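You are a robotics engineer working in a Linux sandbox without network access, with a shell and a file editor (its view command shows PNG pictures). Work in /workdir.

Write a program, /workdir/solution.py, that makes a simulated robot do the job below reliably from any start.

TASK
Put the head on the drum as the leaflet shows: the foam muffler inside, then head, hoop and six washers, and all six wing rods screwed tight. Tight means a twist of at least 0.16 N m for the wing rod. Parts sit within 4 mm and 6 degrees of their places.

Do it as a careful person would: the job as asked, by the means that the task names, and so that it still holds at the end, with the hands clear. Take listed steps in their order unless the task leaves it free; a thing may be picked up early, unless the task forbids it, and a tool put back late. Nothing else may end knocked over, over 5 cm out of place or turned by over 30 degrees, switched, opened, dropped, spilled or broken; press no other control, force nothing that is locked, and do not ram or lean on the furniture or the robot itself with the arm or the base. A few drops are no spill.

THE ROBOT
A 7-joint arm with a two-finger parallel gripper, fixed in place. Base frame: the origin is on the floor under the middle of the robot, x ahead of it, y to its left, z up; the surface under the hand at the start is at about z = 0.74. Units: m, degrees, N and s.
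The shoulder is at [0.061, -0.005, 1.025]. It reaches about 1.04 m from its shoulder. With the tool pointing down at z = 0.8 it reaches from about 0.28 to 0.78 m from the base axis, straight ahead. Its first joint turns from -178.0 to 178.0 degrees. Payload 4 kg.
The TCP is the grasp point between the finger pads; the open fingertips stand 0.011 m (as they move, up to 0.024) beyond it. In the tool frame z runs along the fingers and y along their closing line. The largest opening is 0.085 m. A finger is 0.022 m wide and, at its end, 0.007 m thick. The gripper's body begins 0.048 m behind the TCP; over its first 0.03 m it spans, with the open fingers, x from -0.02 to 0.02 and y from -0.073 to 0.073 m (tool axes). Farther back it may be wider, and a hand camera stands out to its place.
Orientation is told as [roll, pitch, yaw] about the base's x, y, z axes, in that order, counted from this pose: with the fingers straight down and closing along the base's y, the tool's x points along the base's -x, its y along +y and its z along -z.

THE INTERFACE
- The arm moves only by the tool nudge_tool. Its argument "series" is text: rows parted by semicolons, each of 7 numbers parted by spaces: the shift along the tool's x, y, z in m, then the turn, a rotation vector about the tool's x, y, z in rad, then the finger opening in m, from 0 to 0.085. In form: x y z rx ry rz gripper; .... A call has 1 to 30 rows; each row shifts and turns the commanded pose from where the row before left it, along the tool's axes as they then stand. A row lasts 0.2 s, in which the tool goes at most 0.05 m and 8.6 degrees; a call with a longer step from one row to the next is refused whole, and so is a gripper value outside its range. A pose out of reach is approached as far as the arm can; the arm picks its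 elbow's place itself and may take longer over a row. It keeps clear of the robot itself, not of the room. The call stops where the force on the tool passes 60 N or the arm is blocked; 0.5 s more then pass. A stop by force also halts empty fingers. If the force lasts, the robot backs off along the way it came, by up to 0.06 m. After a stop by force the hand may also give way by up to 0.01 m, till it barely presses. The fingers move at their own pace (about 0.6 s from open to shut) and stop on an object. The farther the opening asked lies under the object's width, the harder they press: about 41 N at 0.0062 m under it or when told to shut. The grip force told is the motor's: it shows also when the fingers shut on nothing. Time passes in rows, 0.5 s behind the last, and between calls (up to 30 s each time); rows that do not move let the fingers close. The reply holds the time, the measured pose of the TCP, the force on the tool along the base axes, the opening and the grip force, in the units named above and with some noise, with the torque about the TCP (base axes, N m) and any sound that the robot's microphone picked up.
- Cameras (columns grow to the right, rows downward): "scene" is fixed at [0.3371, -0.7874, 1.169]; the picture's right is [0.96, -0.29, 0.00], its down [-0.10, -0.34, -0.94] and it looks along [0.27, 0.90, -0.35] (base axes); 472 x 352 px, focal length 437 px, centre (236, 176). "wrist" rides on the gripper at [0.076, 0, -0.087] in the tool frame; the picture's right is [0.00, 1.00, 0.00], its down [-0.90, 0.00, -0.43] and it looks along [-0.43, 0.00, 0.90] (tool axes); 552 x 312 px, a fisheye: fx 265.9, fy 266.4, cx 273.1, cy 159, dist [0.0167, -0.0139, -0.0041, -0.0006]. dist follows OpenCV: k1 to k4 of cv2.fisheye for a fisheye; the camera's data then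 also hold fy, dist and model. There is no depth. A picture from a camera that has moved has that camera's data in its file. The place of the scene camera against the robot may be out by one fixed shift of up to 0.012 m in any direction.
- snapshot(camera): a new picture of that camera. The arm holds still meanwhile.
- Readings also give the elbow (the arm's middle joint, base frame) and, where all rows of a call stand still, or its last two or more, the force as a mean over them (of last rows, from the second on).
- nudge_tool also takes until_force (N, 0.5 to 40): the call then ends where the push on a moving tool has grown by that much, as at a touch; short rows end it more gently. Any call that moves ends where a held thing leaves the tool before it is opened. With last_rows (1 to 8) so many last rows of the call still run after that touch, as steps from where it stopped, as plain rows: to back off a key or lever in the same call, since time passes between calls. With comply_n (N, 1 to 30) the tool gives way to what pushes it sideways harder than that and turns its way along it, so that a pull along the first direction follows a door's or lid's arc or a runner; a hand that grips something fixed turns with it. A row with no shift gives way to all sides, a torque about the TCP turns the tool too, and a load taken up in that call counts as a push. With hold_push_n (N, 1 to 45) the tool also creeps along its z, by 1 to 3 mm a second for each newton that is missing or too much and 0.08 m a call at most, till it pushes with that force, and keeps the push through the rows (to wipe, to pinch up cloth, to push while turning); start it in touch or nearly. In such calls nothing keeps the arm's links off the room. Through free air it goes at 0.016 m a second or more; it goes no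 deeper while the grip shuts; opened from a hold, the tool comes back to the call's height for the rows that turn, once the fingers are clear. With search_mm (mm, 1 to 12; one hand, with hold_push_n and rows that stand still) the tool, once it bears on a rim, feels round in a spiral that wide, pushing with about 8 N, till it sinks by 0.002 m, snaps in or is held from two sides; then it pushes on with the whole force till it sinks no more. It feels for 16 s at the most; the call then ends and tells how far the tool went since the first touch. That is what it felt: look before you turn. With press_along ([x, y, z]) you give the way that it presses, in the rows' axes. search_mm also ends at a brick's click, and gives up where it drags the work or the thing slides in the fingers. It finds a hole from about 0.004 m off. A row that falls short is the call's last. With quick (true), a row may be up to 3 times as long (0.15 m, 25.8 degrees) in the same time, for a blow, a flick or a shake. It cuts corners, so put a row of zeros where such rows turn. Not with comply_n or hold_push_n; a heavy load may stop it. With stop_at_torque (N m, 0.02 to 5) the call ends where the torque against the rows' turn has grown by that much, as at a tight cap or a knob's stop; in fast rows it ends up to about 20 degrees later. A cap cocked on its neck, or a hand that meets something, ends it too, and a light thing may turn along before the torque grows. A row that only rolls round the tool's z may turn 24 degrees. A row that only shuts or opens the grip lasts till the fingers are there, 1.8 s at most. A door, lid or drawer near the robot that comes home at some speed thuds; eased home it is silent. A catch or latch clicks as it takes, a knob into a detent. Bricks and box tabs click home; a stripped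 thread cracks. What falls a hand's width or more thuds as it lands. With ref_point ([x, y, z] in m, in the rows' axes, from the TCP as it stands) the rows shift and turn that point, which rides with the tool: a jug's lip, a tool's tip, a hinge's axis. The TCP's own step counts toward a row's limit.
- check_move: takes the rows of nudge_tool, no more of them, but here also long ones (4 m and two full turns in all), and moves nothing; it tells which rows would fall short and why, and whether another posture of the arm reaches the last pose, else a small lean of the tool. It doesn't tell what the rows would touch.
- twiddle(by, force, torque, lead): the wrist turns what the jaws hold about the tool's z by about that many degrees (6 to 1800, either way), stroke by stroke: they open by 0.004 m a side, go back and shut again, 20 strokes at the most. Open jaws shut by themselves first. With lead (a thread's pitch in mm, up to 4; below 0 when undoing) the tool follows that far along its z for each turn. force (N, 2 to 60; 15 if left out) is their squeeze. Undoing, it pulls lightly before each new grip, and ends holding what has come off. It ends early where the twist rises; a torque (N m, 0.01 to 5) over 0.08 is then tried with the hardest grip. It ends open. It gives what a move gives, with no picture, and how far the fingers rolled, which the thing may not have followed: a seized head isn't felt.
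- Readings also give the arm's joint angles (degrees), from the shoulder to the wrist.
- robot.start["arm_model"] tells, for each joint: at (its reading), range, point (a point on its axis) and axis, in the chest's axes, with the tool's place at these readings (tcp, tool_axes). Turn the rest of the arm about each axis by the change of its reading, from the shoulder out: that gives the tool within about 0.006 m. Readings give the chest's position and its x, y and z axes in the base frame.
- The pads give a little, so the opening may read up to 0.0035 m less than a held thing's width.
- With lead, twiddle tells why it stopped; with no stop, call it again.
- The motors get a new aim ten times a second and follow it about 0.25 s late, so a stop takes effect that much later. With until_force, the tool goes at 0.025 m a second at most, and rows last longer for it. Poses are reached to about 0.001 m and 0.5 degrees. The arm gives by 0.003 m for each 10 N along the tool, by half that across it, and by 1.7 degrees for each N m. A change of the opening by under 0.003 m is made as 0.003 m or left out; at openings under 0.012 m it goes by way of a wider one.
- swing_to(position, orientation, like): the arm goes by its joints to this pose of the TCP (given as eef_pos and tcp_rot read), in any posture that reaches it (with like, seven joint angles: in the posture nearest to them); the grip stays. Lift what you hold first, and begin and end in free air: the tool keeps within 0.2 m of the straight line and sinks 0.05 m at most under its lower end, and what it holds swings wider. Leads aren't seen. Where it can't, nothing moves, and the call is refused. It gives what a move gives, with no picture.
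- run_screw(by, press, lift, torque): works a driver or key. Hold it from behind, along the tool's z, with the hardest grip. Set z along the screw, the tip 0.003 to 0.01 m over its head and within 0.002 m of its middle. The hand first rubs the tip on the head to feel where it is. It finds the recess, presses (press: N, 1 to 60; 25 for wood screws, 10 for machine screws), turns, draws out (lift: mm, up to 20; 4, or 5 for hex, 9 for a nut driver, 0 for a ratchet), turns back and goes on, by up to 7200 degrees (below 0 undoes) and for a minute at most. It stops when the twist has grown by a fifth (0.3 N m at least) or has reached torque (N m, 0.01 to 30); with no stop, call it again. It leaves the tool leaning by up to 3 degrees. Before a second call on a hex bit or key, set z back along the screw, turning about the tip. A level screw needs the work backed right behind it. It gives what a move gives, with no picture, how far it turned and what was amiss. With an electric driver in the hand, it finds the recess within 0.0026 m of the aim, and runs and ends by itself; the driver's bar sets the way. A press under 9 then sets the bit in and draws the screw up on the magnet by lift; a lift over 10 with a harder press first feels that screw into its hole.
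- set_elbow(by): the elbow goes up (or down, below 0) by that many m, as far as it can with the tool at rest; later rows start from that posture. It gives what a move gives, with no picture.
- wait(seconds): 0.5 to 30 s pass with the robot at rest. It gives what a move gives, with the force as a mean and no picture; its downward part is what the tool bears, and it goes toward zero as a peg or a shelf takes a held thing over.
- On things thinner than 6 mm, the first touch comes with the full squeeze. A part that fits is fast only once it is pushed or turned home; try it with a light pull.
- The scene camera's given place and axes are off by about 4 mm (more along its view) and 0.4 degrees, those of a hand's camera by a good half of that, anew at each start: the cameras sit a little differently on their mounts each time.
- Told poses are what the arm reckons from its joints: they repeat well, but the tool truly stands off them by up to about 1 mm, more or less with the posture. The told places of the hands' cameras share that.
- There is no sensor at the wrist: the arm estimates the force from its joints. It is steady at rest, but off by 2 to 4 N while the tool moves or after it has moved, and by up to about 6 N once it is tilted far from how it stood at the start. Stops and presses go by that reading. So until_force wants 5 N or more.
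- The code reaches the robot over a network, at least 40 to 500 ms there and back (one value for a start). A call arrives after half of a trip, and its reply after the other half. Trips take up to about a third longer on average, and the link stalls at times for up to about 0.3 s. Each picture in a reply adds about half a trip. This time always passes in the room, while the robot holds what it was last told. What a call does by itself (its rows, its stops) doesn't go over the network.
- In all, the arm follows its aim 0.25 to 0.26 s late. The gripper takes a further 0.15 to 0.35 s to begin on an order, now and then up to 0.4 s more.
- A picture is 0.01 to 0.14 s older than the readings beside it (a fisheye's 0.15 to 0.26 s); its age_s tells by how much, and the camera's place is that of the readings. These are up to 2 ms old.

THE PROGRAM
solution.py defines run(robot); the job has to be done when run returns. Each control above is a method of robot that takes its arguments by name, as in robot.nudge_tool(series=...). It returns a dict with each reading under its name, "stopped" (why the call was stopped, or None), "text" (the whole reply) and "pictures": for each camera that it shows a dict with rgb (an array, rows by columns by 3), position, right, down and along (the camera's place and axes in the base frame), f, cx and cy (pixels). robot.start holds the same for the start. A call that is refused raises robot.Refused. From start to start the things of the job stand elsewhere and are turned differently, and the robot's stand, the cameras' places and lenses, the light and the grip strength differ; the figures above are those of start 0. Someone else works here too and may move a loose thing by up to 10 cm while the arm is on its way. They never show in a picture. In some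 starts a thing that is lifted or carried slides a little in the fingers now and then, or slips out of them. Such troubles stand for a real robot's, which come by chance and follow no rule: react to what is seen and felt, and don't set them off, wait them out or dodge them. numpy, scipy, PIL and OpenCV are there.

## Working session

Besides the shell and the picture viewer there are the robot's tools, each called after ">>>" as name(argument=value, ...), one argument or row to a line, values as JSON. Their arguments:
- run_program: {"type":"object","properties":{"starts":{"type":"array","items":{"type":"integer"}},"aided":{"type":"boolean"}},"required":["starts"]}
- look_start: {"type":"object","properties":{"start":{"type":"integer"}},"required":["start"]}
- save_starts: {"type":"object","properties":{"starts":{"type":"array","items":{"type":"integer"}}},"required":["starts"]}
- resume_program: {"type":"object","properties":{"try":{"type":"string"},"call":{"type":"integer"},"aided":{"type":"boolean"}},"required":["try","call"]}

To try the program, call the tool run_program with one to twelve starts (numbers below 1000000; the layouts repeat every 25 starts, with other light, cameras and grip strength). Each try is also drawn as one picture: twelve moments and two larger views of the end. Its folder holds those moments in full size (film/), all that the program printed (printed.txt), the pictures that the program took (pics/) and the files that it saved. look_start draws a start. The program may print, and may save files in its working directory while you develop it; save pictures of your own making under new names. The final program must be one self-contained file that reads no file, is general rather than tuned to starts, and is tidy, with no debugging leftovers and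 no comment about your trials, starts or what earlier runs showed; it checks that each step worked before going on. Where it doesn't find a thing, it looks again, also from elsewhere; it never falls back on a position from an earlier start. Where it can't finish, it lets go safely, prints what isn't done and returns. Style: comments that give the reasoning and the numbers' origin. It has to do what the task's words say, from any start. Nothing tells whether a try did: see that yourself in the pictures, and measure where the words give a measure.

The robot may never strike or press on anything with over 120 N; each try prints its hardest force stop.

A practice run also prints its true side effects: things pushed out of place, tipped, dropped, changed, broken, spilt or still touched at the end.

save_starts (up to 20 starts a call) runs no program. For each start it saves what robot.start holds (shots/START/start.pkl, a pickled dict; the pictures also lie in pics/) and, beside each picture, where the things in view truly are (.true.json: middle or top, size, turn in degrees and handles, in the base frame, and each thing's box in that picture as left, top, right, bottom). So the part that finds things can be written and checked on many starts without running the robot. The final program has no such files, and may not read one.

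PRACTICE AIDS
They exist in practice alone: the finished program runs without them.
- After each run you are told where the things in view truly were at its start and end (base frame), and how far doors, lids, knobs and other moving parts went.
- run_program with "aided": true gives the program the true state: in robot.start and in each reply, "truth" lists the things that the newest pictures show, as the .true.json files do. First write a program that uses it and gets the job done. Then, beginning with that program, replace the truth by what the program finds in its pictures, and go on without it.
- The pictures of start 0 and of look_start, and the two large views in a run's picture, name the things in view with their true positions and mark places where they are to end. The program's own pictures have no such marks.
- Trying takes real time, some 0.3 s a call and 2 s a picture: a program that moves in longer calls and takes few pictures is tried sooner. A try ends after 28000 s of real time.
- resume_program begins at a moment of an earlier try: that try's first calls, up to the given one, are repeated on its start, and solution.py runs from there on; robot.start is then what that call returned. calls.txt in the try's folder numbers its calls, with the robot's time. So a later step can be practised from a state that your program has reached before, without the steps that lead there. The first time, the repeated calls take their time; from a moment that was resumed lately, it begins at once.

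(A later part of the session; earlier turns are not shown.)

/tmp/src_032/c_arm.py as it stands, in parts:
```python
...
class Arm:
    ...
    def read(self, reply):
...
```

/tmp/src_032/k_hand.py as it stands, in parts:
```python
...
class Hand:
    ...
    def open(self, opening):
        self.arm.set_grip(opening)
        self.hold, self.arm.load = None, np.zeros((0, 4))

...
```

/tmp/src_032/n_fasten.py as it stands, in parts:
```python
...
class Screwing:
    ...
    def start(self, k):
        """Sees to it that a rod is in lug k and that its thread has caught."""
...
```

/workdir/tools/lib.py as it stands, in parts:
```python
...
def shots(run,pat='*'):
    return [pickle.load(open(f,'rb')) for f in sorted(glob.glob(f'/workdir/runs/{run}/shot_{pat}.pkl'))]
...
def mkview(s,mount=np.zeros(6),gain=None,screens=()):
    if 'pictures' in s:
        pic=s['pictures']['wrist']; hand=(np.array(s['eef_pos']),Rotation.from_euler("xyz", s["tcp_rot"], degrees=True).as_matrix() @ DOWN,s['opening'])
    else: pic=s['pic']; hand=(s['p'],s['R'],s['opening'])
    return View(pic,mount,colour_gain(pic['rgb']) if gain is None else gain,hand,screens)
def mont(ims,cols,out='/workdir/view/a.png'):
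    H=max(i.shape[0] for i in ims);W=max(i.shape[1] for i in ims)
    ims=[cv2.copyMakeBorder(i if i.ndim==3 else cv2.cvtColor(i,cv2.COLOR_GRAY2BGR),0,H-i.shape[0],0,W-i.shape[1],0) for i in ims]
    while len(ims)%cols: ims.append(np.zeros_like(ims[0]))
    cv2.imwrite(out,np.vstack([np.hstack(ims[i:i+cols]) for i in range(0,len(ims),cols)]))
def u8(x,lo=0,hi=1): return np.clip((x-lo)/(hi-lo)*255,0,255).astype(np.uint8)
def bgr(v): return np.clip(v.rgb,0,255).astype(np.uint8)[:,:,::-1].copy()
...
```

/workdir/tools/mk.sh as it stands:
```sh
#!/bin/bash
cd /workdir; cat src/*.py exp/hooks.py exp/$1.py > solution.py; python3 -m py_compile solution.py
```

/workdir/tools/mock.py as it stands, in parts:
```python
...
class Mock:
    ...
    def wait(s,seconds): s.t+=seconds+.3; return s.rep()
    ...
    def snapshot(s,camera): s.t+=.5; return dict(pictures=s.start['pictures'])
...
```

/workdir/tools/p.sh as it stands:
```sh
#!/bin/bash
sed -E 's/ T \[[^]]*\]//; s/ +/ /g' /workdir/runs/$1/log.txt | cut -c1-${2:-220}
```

```bash
cd /workdir && tools/p.sh 032_start263 220 | grep -v "^ rows" | sed -n 14,60p; grep -n "" runs/032_start263/calls.txt | sed -n 125,160p | cut -c1-200; cat tools/lib.py | head -60
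```

```text
===== the muffler t 85.7 cpu 10
 round 0.76 0.75 [0.6923 0.1648 0.8116] tilt 0.1
 located shell shot 18 [0.0348 0. 0.812 ] true-model [0.7 0.2 0. ] tilt 0/0.0 yaw 0.0 | free 0.76 [ 0. -0. -0.3] tilt 0.1
 muffler [0.94 0.31 0.24 0.21 0.17 0.19 0.2 ] [0.436 0.0477 0.7688] 1
 muffler shot 21 [-0.2216 -0.1171 0.7688] off centre [-256.3 -117.2 -43.2] true-model [1.1 0.3 1.2] tilt 0/0.3 yaw -17.9
PLAN muffler ring lean 0 0.055
 down floor 0.0227 off [-0.0005 -0.0001 -0.0003] | p [0.4354 0.0476 0.7825] err [-0.5 -0.1 -0.3] F [ 1.3 -1.8 2.5] op 0.0752 0.0 q [ 10 34 4 119 -5 27 -2] t 133.6 
 shut | p [0.4352 0.0479 0.7831] err [-0.7 0.2 0.3] F [-0.7 -1.5 1.8] op 0.0404 8.3 q [ 10 34 4 119 -5 26 -2] t 134.8 
 lifted | p [0.4357 0.0483 0.8532] err [-0.2 0.6 0.4] F [ 0.4 -0.6 -2.1] op 0.0396 7.9 q [ 11 25 6 116 -4 39 -3] t 136.9 
 round 0.76 0.75 [0.692 0.1648 0.8119] tilt 0.1
 located shell shot 23 [0.0345 0.0002 0.812 ] true-model [1. 0. 0.] tilt 0/0.0 yaw 0.0 | free 0.77 [ 0. -0. -0.1] tilt 0.1
 muffler [0.56 0.16 0.15 0.2 0.22 0.22 0.15] [0.6922 0.1646 0.7941] 0
 muffler shot 26 [ 0.0347 -0.0003 0.7941] off centre [ 0.2 -0.4 -17.9] true-model [0.8 0.5 1.9] tilt 0/1.0 yaw 2.8
===== the head t 165.6 cpu 19
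 round 0.86 0.84 [0.6799 0.4598 0.7976] tilt 3.0
 located head shot 28 [0.022 0.2948 0.8 ] true-model [0.5 0.4 0.5] tilt 0/0.0 yaw -0.0 | free 0.83 [ 0.5 0.1 -2.4] tilt 3.0
PLAN head az 60 dip 23 to 43
 down floor 0.0245 off [ 0.0001 0.0006 -0.0003] | p [0.6213 0.3591 0.8006] err [ 0.1 0.6 -0.3] F [-0.5 -0.3 2.5] op 0.0364 0.2 q [ 16 61 1 107 50 -59 79] t 187.4 
 shut | p [0.6215 0.3587 0.8014] err [0.3 0.2 0.5] F [-0.7 -0.2 2.2] op 0.0176 42.2 q [ 16 61 1 107 50 -60 79] t 188.7 
 lifted | p [0.6208 0.3582 0.9307] err [-0.4 -0.3 -0.2] F [-0.3 -0.2 0.6] op 0.0132 41.6 q [ 15 43 0 109 59 -50 64] t 191.7 
MISHAP the arm fell short of a place t 197.5
 round 0.03 0.13 [0.6648 0.4828 0.8073] tilt 9.7
 round 0.08 0.16 [0.6473 0.4012 0.8173] tilt 14.3
 round 0.10 0.14 [0.6529 0.4117 0.8296] tilt 8.2
 round 0.03 0.13 [0.6623 0.4855 0.8096] tilt 8.5
 round 0.09 0.15 [0.6533 0.4093 0.8161] tilt 13.7
 round 0.08 0.13 [0.6534 0.4125 0.83 ] tilt 8.5
 round 0.03 0.11 [0.6528 0.3192 0.829 ] tilt 5.0
 round 0.04 0.09 [0.645 0.2493 0.8202] tilt 12.3
 round 0.02 0.09 [0.6412 0.2492 0.8384] tilt 3.0
 round 0.07 0.12 [0.4685 0.4787 0.7956] tilt 2.3
 round 0.09 0.14 [0.468 0.4076 0.7997] tilt 8.2
 round 0.07 0.16 [0.463 0.41 0.8373] tilt 7.4
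 round 0.06 0.11 [0.4678 0.329 0.8015] tilt 4.7
 round 0.04 0.07 [0.4565 0.2397 0.8069] tilt 7.9
 round 0.04 0.09 [0.4539 0.2576 0.8374] tilt 13.9
 round 0.08 0.14 [0.6895 0.1688 0.8109] tilt 6.0
 round 0.06 0.10 [0.6566 0.1005 0.8109] tilt 7.6
 round 0.03 0.10 [0.6471 0.1074 0.842 ] tilt 8.2
 round 0.01 0.07 [0.4569 0.1806 0.8082] tilt 2.4
 round 0.02 0.02 [0.4733 0.1029 0.7986] tilt 9.1
 round 0.01 0.02 [0.4757 0.1117 0.8247] tilt 3.5
 round 0.02 0.06 [0.6584 0.0255 0.8261] tilt 12.9
 round 0.07 0.17 [ 0.6615 -0.0598 0.8266] tilt 5.7
 round 0.08 0.18 [ 0.6577 -0.0387 0.8437] tilt 16.8
 round 0.01 0.03 [0.4723 0.0246 0.8141] tilt 13.2
 round 0.02 0.15 [0.5956 0.1046 0.8074] tilt 5.6
125:125 173.9 s wait
126:126 174.0 s snapshot
127:127 180.4 s nudge_tool
128:128 182.7 s set_elbow
129:129 184.0 s nudge_tool
130:130 186.2 s nudge_tool
131:131 187.4 s nudge_tool
132:132 188.7 s nudge_tool
133:133 191.7 s nudge_tool
134:134 193.6 s nudge_tool
135:135 196.5 s nudge_tool
136:136 197.5 s nudge_tool
137:137 198.7 s wait
138:138 201.7 s nudge_tool
139:139 202.7 s nudge_tool
140:140 204.6 s nudge_tool
141:141 206.0 s nudge_tool
142:142 207.7 s nudge_tool
143:143 208.9 s nudge_tool
144:144 210.4 s nudge_tool
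145:145 214.7 s nudge_tool
146:146 216.0 s set_elbow
147:147 216.9 s nudge_tool
148:148 218.0 s wait
149:149 218.2 s snapshot
150:150 219.8 s nudge_tool
151:151 220.6 s nudge_tool
152:152 221.7 s wait
153:153 221.9 s snapshot
154:154 225.2 s nudge_tool
155:155 226.1 s nudge_tool
156:156 227.2 s wait
157:157 227.4 s snapshot
158:158 229.7 s nudge_tool
159:159 231.3 s nudge_tool
160:160 232.4 s wait
import pickle,glob,sys,json
for f in sorted(glob.glob('/workdir/src/*.py'))+['/workdir/exp/hooks.py']: exec(compile(open(f).read(),f,'exec'))
LOG=print
np.set_printoptions(precision=4,suppress=True,linewidth=170)
def shots(run,pat='*'):
    return [pickle.load(open(f,'rb')) for f in sorted(glob.glob(f'/workdir/runs/{run}/shot_{pat}.pkl'))]
def circle(c,r,n=90):
    t=np.linspace(0,2*np.pi,n); return np.array(c)+r*np.stack([np.cos(t),np.sin(t),0*t],1)
def overlay(v,curves,sc=4,crop=None):
    im=cv2.resize(np.clip(v.rgb,0,255).astype(np.uint8),None,fx=sc,fy=sc,interpolation=cv2.INTER_CUBIC)[:,:,::-1].copy()
    cols=[(0,255,0),(255,0,255),(255,255,0),(0,0,255),(255,0,0),(0,255,255)]
    for i,c in enumerate(curves):
        u=(v.project(c)+0.5)*sc-0.5
        for x,y in u:
            if abs(x)<1e4 and abs(y)<1e4: cv2.circle(im,(int(x*16),int(y*16)),16,cols[i%6],-1,cv2.LINE_AA,4)
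    if crop is not None:
        x,y,w,h=crop; x=int(np.clip(x-w/2,0,v.width-w)); y=int(np.clip(y-h/2,0,v.height-h))
        im=im[y*sc:(y+h)*sc,x*sc:(x+w)*sc]
    return im
def layout(s):
    th={}
    for cam in ['scene','wrist']:
        for t in json.load(open(f'/workdir/shots/{s%25}/pics/000_{cam}.true.json'))['things']:
            th[(t['name'],tuple(t['centre']))]=t
    th=list(th.values()); yaw={5:45,6:-45}.get(s%25,0)
    sh=[t for t in th if any(n in t['name'] for n in ('shell','hoop','head'))][0]
    off=[0.035,0] if 'shell' in sh['name'] else [0.025,-0.295] if 'hoop' in sh['name'] else [0.022,0.295]
    return at(sh['centre'],0)-turn(UP,yaw)@[*off,0],yaw,th

def mkview(s,mount=np.zeros(6),gain=None,screens=()):
    if 'pictures' in s:
        pic=s['pictures']['wrist']; hand=(np.array(s['eef_pos']),Rotation.from_euler("xyz", s["tcp_rot"], degrees=True).as_matrix() @ DOWN,s['opening'])
    else: pic=s['pic']; hand=(s['p'],s['R'],s['opening'])
    return View(pic,mount,colour_gain(pic['rgb']) if gain is None else gain,hand,screens)
def mont(ims,cols,out='/workdir/view/a.png'):
    H=max(i.shape[0] for i in ims);W=max(i.shape[1] for i in ims)
    ims=[cv2.copyMakeBorder(i if i.ndim==3 else cv2.cvtColor(i,cv2.COLOR_GRAY2BGR),0,H-i.shape[0],0,W-i.shape[1],0) for i in ims]
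    while len(ims)%cols: ims.append(np.zeros_like(ims[0]))
    cv2.imwrite(out,np.vstack([np.hstack(ims[i:i+cols]) for i in range(0,len(ims),cols)]))
def u8(x,lo=0,hi=1): return np.clip((x-lo)/(hi-lo)*255,0,255).astype(np.uint8)
def bgr(v): return np.clip(v.rgb,0,255).astype(np.uint8)[:,:,::-1].copy()
class FakeRobot:
    class Refused(Exception): pass
    def __init__(s,start): s.start=pickle.load(open(f'/workdir/shots/{start%25}/start.pkl','rb'))
def bench_at(run,n):
    s=shots(run,'%03d'%n)[0]; b=Bench(FakeRobot(int(run.split('start')[1])))
    b.mount,b.gain=s['mount'],s['gain']; b.board=Board(*s['board'])
    b.shell,b.head,b.hoop,b.muffler=s['shell'],s['head'],s['hoop'],s['muffler']
    if b.head is not None and len(b.head)==3: b.head=(b.head,np.eye(3))
    if b.muffler is not None and len(b.muffler)==3: b.muffler=None
    a=b.arm; a.p,a.R,a.q=s['p'],s['R'],s['q']; a.rebase()
    return b,s
```

View /workdir/runs/032_start263/film.png

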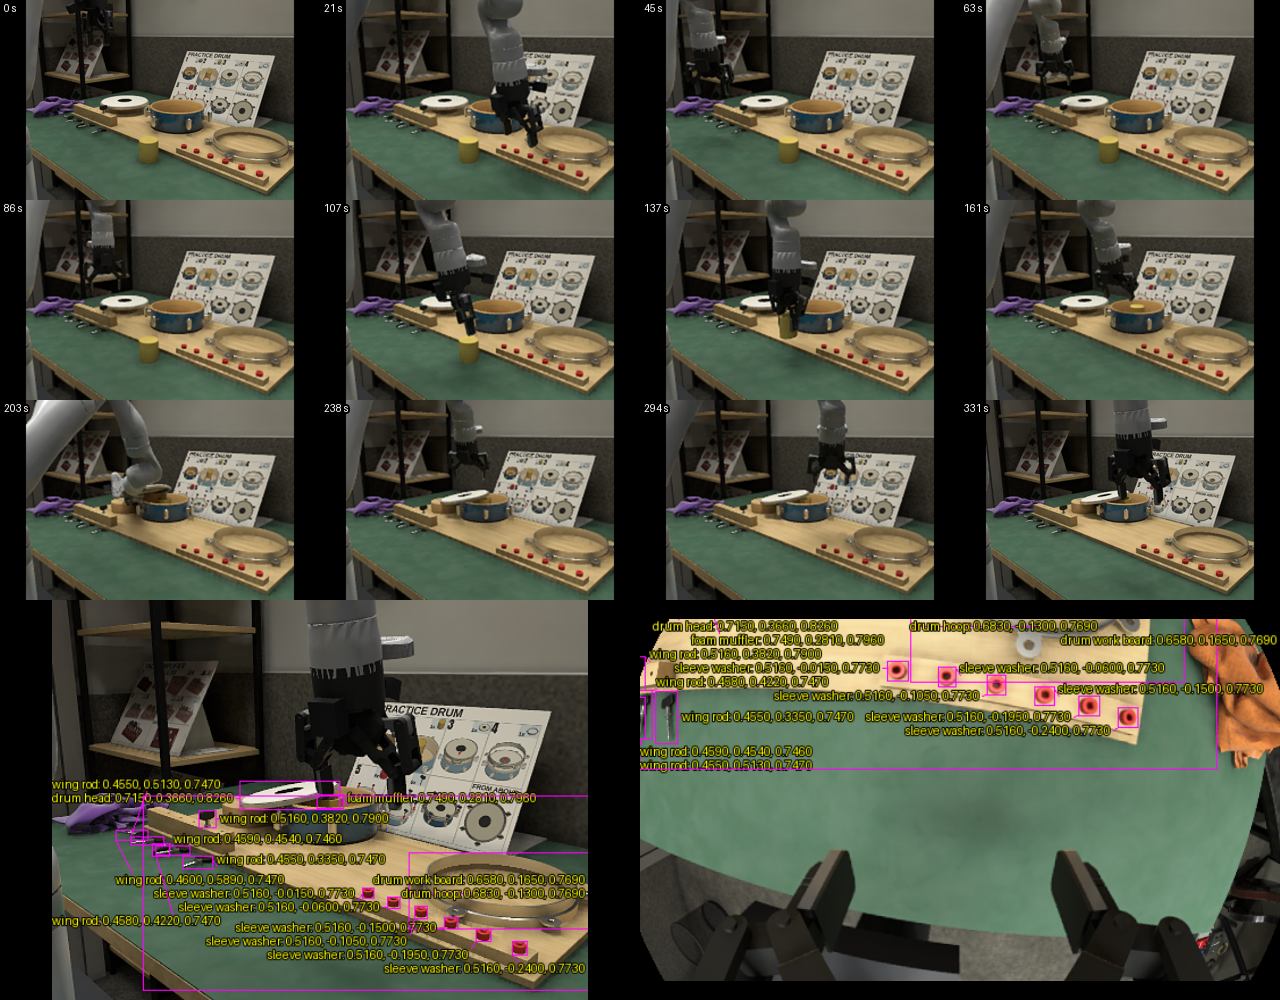

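```bash
cd /workdir && cat exp/k4.py; ls runs/032_start263 | head -20; ls runs/032_start263/film; cat src/i_plan.py; head -5 runs/032_start263/calls.txt
```

```text
def run(robot):
    import json
    def show(tag):
        a.rest(); 
        rep=robot.snapshot(camera='wrist'); rep2=robot.snapshot(camera='scene')
        T=(rep.get('truth') or [])+(rep2.get('truth') or [])
        LOG(tag,'p',a.p,'R tilt %.1f'%angle(a.R[:,2],-UP),'y',a.R[:,1].round(2),'F',a.force,'op',a.opening)
        seen=set()
        for t in T:
            if t['name'] in seen: continue
            seen.add(t['name'])
            if np.linalg.norm((np.array(t['centre'])-a.p)[:2])<.03 or t['name'] in('hoop','shell') or 'shell' in t['name'] or 'hoop' in t['name']: LOG('    ',t['name'],t['centre'],'rel',((np.array(t['centre'])-a.p)*1000).round(1),'tilt',t.get('tilt'),'yaw',t.get('yaw'))
        for t in T:
            if 'shell' in t['name'] or 'hoop' in t['name']:
                e=np.array(t['centre'])+six()@turn(UP,t['yaw']+90).T
                LOG('       ',t['name'],'lug rel',((min(e,key=lambda e:np.linalg.norm(e-a.p))-a.p)*1000).round(1))
    a=Arm.__new__(Arm); a.robot=robot; a.read(robot.start); a.grip=0; a.load=np.zeros((0,4)); a.rebase()
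    show('stopped')
    a.shift(-UP*0.004,step=0.001,until_force=12); show('12 N')
    a.shift(UP*0.001)
    a.set_grip(0.011); show('caged')
    a.set_grip(0); show('regrip')
    a.shift(-UP*0.005,step=0.001,until_force=6); show('down')
    a.set_grip(0.042); show('open')
calls.txt
film
film.png
log.txt
pics
printed.txt
shot_001.pkl
shot_002.pkl
shot_003.pkl
shot_004.pkl
shot_005.pkl
shot_006.pkl
shot_007.pkl
shot_008.pkl
shot_009.pkl
shot_010.pkl
shot_011.pkl
shot_012.pkl
shot_013.pkl
shot_014.pkl
00_0s.png
01_21s.png
02_45s.png
03_63s.png
04_86s.png
05_107s.png
06_137s.png
07_161s.png
08_203s.png
09_238s.png
10_294s.png
11_331s.png


# ---------------------------------------------------------------------------- planning grasps

class Hold:
    """A way to take a thing: the tool's pose, the thing's width between the pads, the opening to come in
    with, the way out, the thing's pose and its bulk as balls, the opening to shut to, and how far the
    opening may then read off the width."""

    def __init__(self, p, R, width, opening, way, thing_p, thing_R, balls, squeeze=0.0, slack=0.004):
        self.p, self.R, self.width, self.opening, self.way = p, R, width, opening, way
        self.balls, self.squeeze, self.slack, self.crowded = balls, squeeze, slack, False
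        self.inner_p, self.inner_R = R.T @ (thing_p - p), R.T @ thing_R

    def load(self):
        return np.column_stack([self.inner_p + self.balls[:, :3] @ self.inner_R.T, self.balls[:, 3]])

    def tool_pose(self, p, R):
        """Where the tool has to be for the thing to have this pose."""
        axes = R @ self.inner_R.T
        return p - axes @ self.inner_p, axes

    def thing_pose(self, p, R):
        return p + R @ self.inner_p, R @ self.inner_R


def patch(half, low, high):
    return np.array([(u, s) for u in np.arange(0.0005 - half, half, 0.001) for s in np.arange(low, high, 0.001)])


class Face:
    """Where the pads can bear on a small thing: the width between them, the turns of the closing line about
    the thing's z, the face as points (a millimetre apart, across and along that z), how many of them make
    a sure hold, and points that the pads must stay off. `origin` and `axes` may replace the thing's frame."""

    def __init__(self, width, rolls, points, enough, off_limits=np.zeros((0, 2)), origin=(0, 0, 0), axes=np.eye(3)):
        self.width, self.rolls, self.points, self.enough = width, rolls, points, enough
        self.off_limits, self.origin, self.axes = off_limits, origin, axes

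    def holds(self, thing):
        """Tool poses that put the pads on this face and point downward: the places, the axes, how sure each
        hold is (up to 1), and a number shared by those with the same axes."""
        shifts = np.array([(x, z) for x in np.arange(-0.012, 0.0121, 0.002) for z in np.arange(-0.012, 0.0121, 0.001)])
        p, R, middle = thing.p + thing.R @ self.origin, thing.R @ self.axes, self.points.mean(0)
        found = []
        for roll, swing in product(self.rolls, range(-180, 180, 15)):
            axes = R @ turn(UP, roll - 90) @ turn([0, 1, 0], swing)
            if axes[2, 2] > -0.4 or abs(axes[2, 1]) > 0.45:
                continue
            c, s = heading(swing)[:2]

            def covered(plane):
                across, along = ((plane - middle) @ [[c, s], [-s, c]]).T
                return ((np.abs(across - shifts[:, :1]) < 0.011) & (along < shifts[:, 1:])).sum(1)

            sure = np.minimum(covered(self.points) / self.enough, 1) * (covered(self.off_limits) == 0)
            for (x, z), value in zip(shifts[sure > 0.65], sure[sure > 0.65]):
                tcp = p + R[:, 2] * middle[1] + axes @ [x, 0, z - tip_reach(self.width)]
                # Of equally sure holds, those in the middle of the pads forgive most.
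                found.append((tcp, axes, value - 5 * abs(x) - 2 * abs(z - 0.006), roll * 1000 + swing))
        return [np.array(column) for column in zip(*found)]


# A rod can be taken by its wing's ends or flats, by its shank or, as a last resort, from wing to tip.
ENDS = Face(0.032, [0, 180], patch(0.0035, -0.0045, 0.004), 50)
FLATS = Face(0.007, [90, 270], patch(0.015, -0.0065, 0.006), 150, patch(0.006, 0.012, 0.024))
SHANK = Face(0.0045, range(0, 360, 15), patch(0.005, 0.026, 0.054), 250, patch(0.008, 0.0, 0.025))
LENGTH = Face(0.065, [90, 270], patch(0.002, -0.0015, 0.002), 24, origin=(0, 0, 0.0255), axes=turn([1, 0, 0], 90))
# A washer can be taken by its round side, or from its top to its stem.
ROUND_SIDE = Face(0.016, range(0, 360, 15), patch(0.002, -0.004, 0.0045), 32)
HEIGHT = Face(0.012, [90, 270], patch(0.003, -0.003, 0.003), 36, origin=(0, 0, 0.0015), axes=turn([1, 0, 0], 90))


def small_holds(thing, faces, fixed, loose, arm, upright):
    """Holds on a rod or a washer that the hand can reach and leave, best first. `fixed` solids must not be
    touched, but the fingertips may go down to a floor; `loose` ones are avoided where that can be. With
    `upright`, holds count less the more the tool would have to lean to stand the thing up."""
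    options = []
    for face in faces:
        columns = face.holds(thing)
        if not columns:
            continue
        opening = max(face.width + 0.008, 0.015)
        hand = hand_shape(opening)
        fine = clearance(columns[0], columns[1], hand_shape(face.width)[TIP_CORNERS], fixed) > -0.0002
        places, axes, sure, group = [column[fine] for column in columns]
        if not len(places):
            continue
        room = clearance(places + UP * 0.003, axes, hand, fixed)
        elbow_room = clearance(places + UP * 0.003, axes, hand, loose)
        lean = np.degrees(np.arccos(np.minimum(-axes[:, 2, 2], 1)))
        merit = 3 * sure + 700 * np.minimum(room, 0.003) + 600 * np.clip(elbow_room, -0.003, 0.003) - (lean / 50) ** 2
        if upright:
            merit -= (np.degrees(np.arccos(np.clip(axes[:, :, 2] @ thing.axis, -1, 1))) / 55) ** 2
            merit += 0.7 * (axes[:, :, 0] @ thing.axis > -0.3)         # the camera sees the tip
        merit[room < 0.0012] = -np.inf
        for g in np.unique(group):
            i = np.flatnonzero(group == g)[np.argmax(merit[group == g])]
            if np.isfinite(merit[i]):
                options.append((merit[i], places[i], axes[i], face.width, opening, elbow_room[i]))
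    lying = clearance(thing.p, thing.R, thing.BALLS, fixed)
    for merit, p, R, width, opening, elbow_room in sorted(options, key=lambda option: -option[0]):
        if not arm.reaches(p, R):
            continue
        for way in [UP] if thing.hole is not None else [UP, -R[:, 2], unit(UP - 3 * at(R[:, 2], 0))]:
            path = np.array([way * d for d in (0.008, 0.016, 0.025, 0.035, 0.05)]
                            + [way * 0.05 + UP * h for h in (0.02, 0.05)])
            if clearance(p + path, R, hand_shape(opening), fixed).min() > 0.001 \
                    and clearance(p + path, R, hand_shape(opening), loose).min() > min(elbow_room, 0.001) - 0.001 \
                    and clearance(thing.p + path, thing.R, thing.BALLS, fixed).min() > min(lying, 0) - 0.001 \
                    and arm.reaches(p + path[-2], R):
                hold = Hold(p, R, width, opening, way, thing.p, thing.R, thing.BALLS)
                hold.crowded = elbow_room < 0
                yield hold
                break


def ranked(holds, fixed, arm, least_gap):
    """Of (cost, hold) pairs, the holds that the hand can come in to and lift from, best first."""
    options = []
    for cost, hold in holds:
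        path = hold.p + np.outer([0, 0.012, 0.025, 0.05], hold.way)
        gap = clearance(path, hold.R, hand_shape(hold.opening), fixed).min()
        postures = arm.postures(hold.p, hold.R) if gap > least_gap else []
        if postures and arm.reaches(path[-1], hold.R):
            options.append((cost + 4000 * max(0.008 - gap, 0) + arm.strain(postures[0]), len(options), hold))
    return [hold for *_, hold in sorted(options)]


def muffler_holds(p, R):
    """(Cost, hold) pairs for the muffler: across its round side or, where it lies, across its ends."""
    balls = np.array([(0, 0, z, 0.029) for z in (-0.015, 0.015)])
    slants = [(0, 0)] + list(product((15, 30, 45, 60, 70), (0, 180)))
    for yaw, (lean, roll) in product(bearing(R[:, 2]) + np.arange(0, 360, 15), slants):
        axes = tool(yaw, lean, roll)
        along = abs(axes[:, 1] @ R[:, 2])
        if (along < 0.1 or along > 0.99) and (lean < 50 or abs(R[2, 2]) < 0.5):
            # The pads bear over the middle of a lying muffler and on the upper half of a standing one.
            tcp = p - axes[:, 2] * 0.008 + R[:, 2] * R[2, 2] * 0.006
            width = 0.055 if along < 0.1 else 0.061
            yield 0.3 * lean, Hold(tcp, axes, width, width + 0.02, UP, p, R, balls, width - 0.017)


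def head_holds(p, R):
    """(Cost, hold) pairs for the head: one pad 10 mm under its ring and one on top. The hand's body keeps
    off the table only if the fingers point down a little; the head tips into line as they shut."""
    balls = balls_of(np.vstack([ring(0.1, -0.007), ring(0.05, -0.007, n=12)]), 0.008)
    for azimuth in range(0, 360, 4):
        for dip in (23, 30):
            under = p + R @ (-0.107 * heading(azimuth) - 0.013 * UP)
            across = R @ (np.sin(np.radians(dip)) * heading(azimuth) + np.cos(np.radians(dip)) * UP)
            for side in (1, -1):
                axes = R @ tool(azimuth, 90 - dip, 90 * side)
                tcp, up = under + across * 0.009 + axes[:, 2] * (0.01 - tip_reach(0.018)), axes[:, 1] * side
                yield 10 * (dip - 23), Hold(tcp, axes, 0.014, 0.036, -axes[:, 2], tcp + 0.0045 * up + 0.1195 * axes[:, 2],
                                            frame(up, np.cross(up, axes[:, 2])), balls, slack=0.01)


def hoop_holds(p, R, floor):
    """(Cost, hold) pairs for the hoop: from above, on its wall between two ears, best where that lies highest.
    16 mm under its top, the wall steps out by 4 mm into a skirt. The hoop's weight would pry a weak grip off
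    the bare wall, so the pads go down to the skirt if the floor inside the hoop lets them."""
    balls = balls_of(np.vstack([ring(0.105, -0.006), six()]), 0.01)
    for azimuth in range(30, 360, 60):
        room = (p + R @ (0.104 * heading(azimuth)))[2] + 0.0145 - floor
        depth, width = (min(room, 0.022), 0.007) if room > 0.0195 else (0.012, 0.003)
        wall = R @ ((0.103 + width / 2) * heading(azimuth) + UP * (0.016 - depth + tip_reach(width)))
        for side in (90, -90):
            yield -8000 * wall[2] - 4000 * depth, Hold(p + wall, R @ tool(azimuth + side), width, 0.026, R[:, 2], p, R, balls)


def best_placing(hold, poses, solids, arm, least_gap):
    """Of the thing's poses (cost, place, axes), the number of the one that the hand can best bring it down to
    and let go at; None if there is none."""
    options = []
    for k, (cost, p, R) in enumerate(poses):
        p, R = hold.tool_pose(p, R)
        gap = clearance(p + np.outer([0, 0.02], UP), R, hand_shape(hold.opening), solids).min()
        if gap > least_gap:
            # The last joint is near its limit when the camera is on the robot's side of the tool.
            inward = -unit(at(p, 0)) @ R[:, 0]
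            options.append((cost + 4000 * max(0.008 - gap, 0) + 10 * inward, k, p, R))
    found, start = [], (arm.postures(hold.p, hold.R) + [arm.q])[0]
    for cost, k, p, R in sorted(options, key=lambda option: option[0]):
        postures = arm.postures(p, R)
        if postures and arm.reaches(p + UP * 0.04, R):
            found.append((cost + min(arm.strain(q, start) for q in postures), k))
            if len(found) == 25:
                break
    return min(found)[1] if found else None
1 1.1 s wait
2 1.2 s snapshot
3 9.3 s nudge_tool
4 11.8 s nudge_tool
5 13.6 s set_elbow
```

```bash
cd /workdir && cat > exp/k5.py <<'E'
def run(robot):
    print(robot.start['text'][:900])
    for cam in ('scene','wrist'):
        rep=robot.snapshot(camera=cam)
        print([(t['name'],t['centre'],t.get('tilt')) for t in rep.get('truth',[]) if 'drum' in t['name'] or 'muff' in t['name']])
    print(robot.wait(seconds=0.5)['text'][:900])
E
tools/mk.sh k5
```

```text
(no output)
```

>>> resume_program(
  try="032_start263",
  call=136,
  aided=true,
)

```text
start 263: the program ran to its end; ended at 199 s after 3 calls; force stops 0; side effects: tom head is still touched; picture: runs/033_start263/film.png
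truly, at the start (base frame, m): drum head middle [0.68, 0.46, 0.794], turned -90.0 degrees; foam muffler middle [0.437, 0.048, 0.77], turned 75.0 degrees; sleeve washer middle [0.516, -0.015, 0.773], turned -90.0 degrees; drum hoop middle [0.683, -0.13, 0.769], turned -90.0 degrees; sleeve washer middle [0.516, -0.06, 0.773], turned -90.0 degrees; sleeve washer middle [0.516, -0.15, 0.773], turned -90.0 degrees; sleeve washer middle [0.516, -0.105, 0.773], turned -90.0 degrees; sleeve washer middle [0.516, -0.195, 0.773], turned -90.0 degrees; sleeve washer middle [0.516, -0.24, 0.773], turned -90.0 degrees; wing rod middle [0.459, 0.454, 0.746], turned 143.0 degrees; wing rod middle [0.46, 0.589, 0.747], turned 31.0 degrees; wing rod middle [0.455, 0.513, 0.747], turned -95.0 degrees; wing rod middle [0.455, 0.335, 0.747], turned -72.0 degrees; wing rod middle [0.458, 0.422, 0.747], turned -90.0 degrees; wing rod middle [0.516, 0.382, 0.79], turned 0.0 degrees; drum work board middle [0.658, 0.165, 0.769], turned -90.0 degrees
truly, at the end (base frame, m): drum head middle [0.684, 0.157, 0.855], turned -104.0 degrees; foam muffler middle [0.696, 0.168, 0.796], turned 94.0 degrees; sleeve washer middle [0.516, -0.015, 0.773], turned -90.0 degrees; drum hoop middle [0.683, -0.13, 0.769], turned -90.0 degrees; sleeve washer middle [0.516, -0.06, 0.773], turned -90.0 degrees; sleeve washer middle [0.516, -0.15, 0.773], turned -90.0 degrees; sleeve washer middle [0.516, -0.105, 0.773], turned -90.0 degrees; sleeve washer middle [0.516, -0.195, 0.773], turned -90.0 degrees; sleeve washer middle [0.516, -0.24, 0.773], turned -90.0 degrees; wing rod middle [0.459, 0.454, 0.746], turned 143.0 degrees; wing rod middle [0.46, 0.589, 0.747], turned 31.0 degrees; wing rod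 middle [0.455, 0.513, 0.747], turned -95.0 degrees; wing rod middle [0.455, 0.335, 0.747], turned -72.0 degrees; wing rod middle [0.458, 0.422, 0.747], turned -90.0 degrees; wing rod middle [0.516, 0.382, 0.79], turned 0.0 degrees; drum shell middle [0.696, 0.168, 0.791], turned -91.0 degrees
clock: 197.5
eef_pos: [0.6044, 0.0791, 0.8868]
tcp_rot: [84.0, -0.1, -47.3]
wrist_force: [-11.9, -10.3, 8.4]
ft_torque: [0.04, -0.63, 0.23]
opening: 0.0128
grasp_force: 41.7
joint angles: [-14.8, 60.6, 9.9, 123.8, 62.7, -93.5, 89.8]
elbow: [0.4141, -0.099, 1.23]
joints allow a turn about the tool's z of: [360.0, -100.0]
chest position: [-0.0003, -0.0002, 1.0248]
chest axes: [[1.0, 0.0, 0.0004], [0.0, 1.0, 0.0003], [-0.0004, -0.0003, 1.0]]
[('drum head', [0.684, 0.157, 0.855], 18), ('foam muffler', [0.696, 0.168, 0.796], 0), ('drum hoop', [0.683, -0.13, 0.769], 0), ('drum shell', [0.696, 0.168, 0.791], 0)]
[('drum head', [0.684, 0.157, 0.855], 18), ('foam muffler', [0.696, 0.168, 0.796], 0), ('drum hoop', [0.683, -0.13, 0.769], 0), ('drum shell', [0.696, 0.168, 0.791], 0)]
clock: 199.1
eef_pos: [0.6045, 0.0791, 0.8867]
tcp_rot: [83.9, -0.2, -47.3]
wrist_force: [-11.5, -10.2, 8.0]
mean force: [-11.57, -10.16, 8.01]
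ft_torque: [0.06, -0.68, 0.17]
opening: 0.0128
grasp_force: 41.5
joint angles: [-14.7, 60.6, 9.9, 123.8, 62.7, -93.5, 89.8]
elbow: [0.4141, -0.099, 1.23]
chest position: [-0.0003, -0.0003, 1.0248]
chest axes: [[1.0, 0.0, 0.0004], [0.0, 1.0, 0.0003], [-0.0004, -0.0003, 1.0]]
```

```bash
cd /workdir && ls runs/033_start263/pics | head; grep -h -A3 "PLAN head" runs/03[02]_*/log.txt | grep -E "shut|lifted" | awk '{for(i=1;i<=NF;i++) if($i=="op") printf "%s %s  ", $1, $(i+1)} NR%2==0{print ""}' | head -30; python3 - <<'E'
import cv2,glob,numpy as np
f=sorted(glob.glob('/workdir/runs/033_start263/pics/*.png'))[-2:]
print(f)
ims=[cv2.resize(cv2.imread(x),None,fx=1.6,fy=1.6,interpolation=cv2.INTER_CUBIC) for x in f]
H=max(i.shape[0] for i in ims)
cv2.imwrite('/workdir/view/a.png',np.hstack([cv2.copyMakeBorder(i,0,H-i.shape[0],0,0,0) for i in ims]))
E
```

```text
165_scene.json
165_scene.png
166_wrist.json
166_wrist.png
shut 0.018  lifted 0.0135  
shut 0.0195  lifted 0.0139  
shut 0.02  lifted 0.014  
shut 0.0195  lifted 0.0141  
shut 0.0175  lifted 0.0133  
shut 0.0195  lifted 0.0139  
shut 0.0176  shut 0.0181  
lifted 0.0133  shut 0.0178  
lifted 0.0133  shut 0.0168  
lifted 0.0136  shut 0.017  
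shut 0.0171  lifted 0.0137  
shut 0.0176  lifted 0.0136  
shut 0.0191  lifted 0.014  
shut 0.0197  lifted 0.0139  
shut 0.0192  lifted 0.014  
shut 0.0197  lifted 0.0139  
shut 0.0179  lifted 0.0131  
shut 0.0176  lifted 0.0137  
shut 0.0192  lifted 0.014  
shut 0.0192  lifted 0.014  
shut 0.0176  shut 0.0192  
lifted 0.014  ['/workdir/runs/033_start263/pics/165_scene.png', '/workdir/runs/033_start263/pics/166_wrist.png']
```

View /workdir/view/a.png

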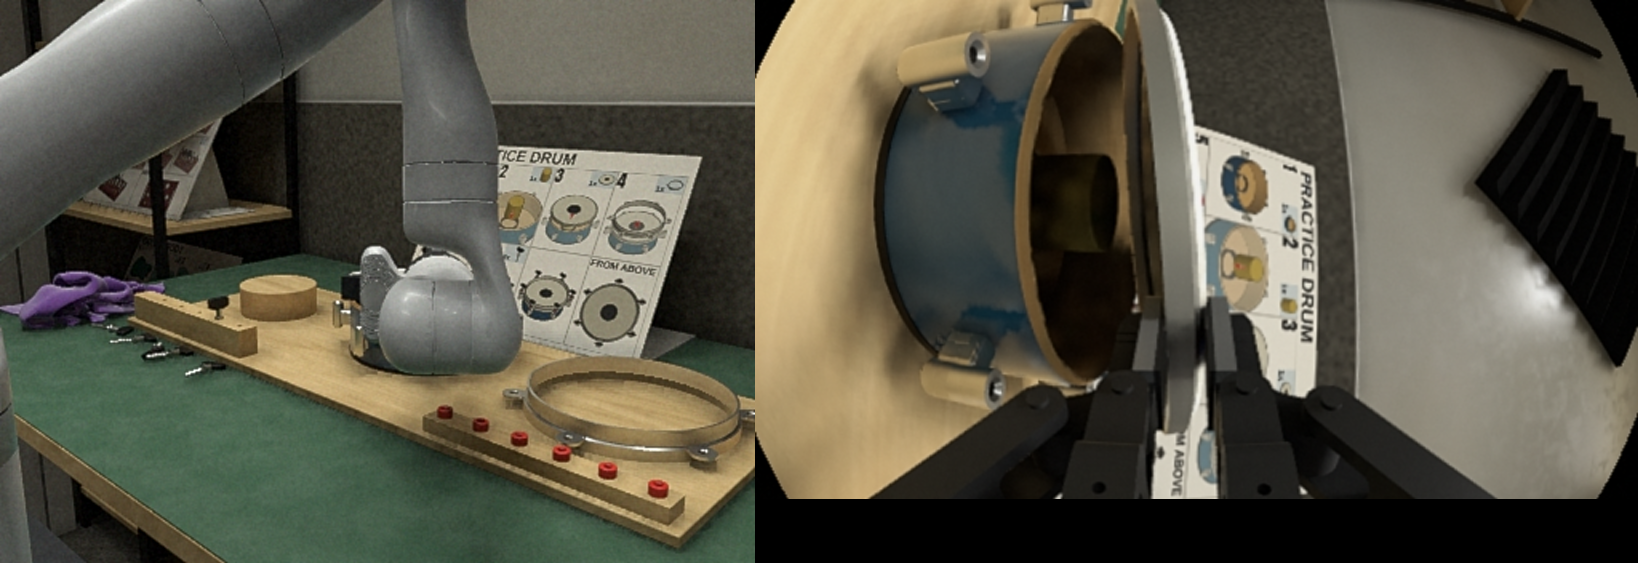

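```bash
cd /workdir && python3 - <<'E'
exec(open('tools/lib.py').read())
ims=[]
for n in (29,30,33,34):
    s=shots('032_start263','%03d'%n)[0]; v=mkview(s,s['mount'],s['gain']); ims.append(bgr(v))
    print(n,[(t['name'],t['centre'],t.get('tilt')) for t in s['truth'] if 'head' in t['name']])
for n in (31,32,33,):
    s=shots('032_start255','%03d'%n)[0]; v=mkview(s,s['mount'],s['gain']); ims.append(bgr(v))
ims.append(u8(v.foam))
mont(ims,2)
E
```

```text
29 [('drum head', [0.715, 0.366, 0.826], 11)]
30 [('drum head', [0.715, 0.366, 0.826], 11)]
33 [('drum head', [0.715, 0.366, 0.826], 11)]
34 [('drum head', [0.715, 0.366, 0.826], 11)]
```

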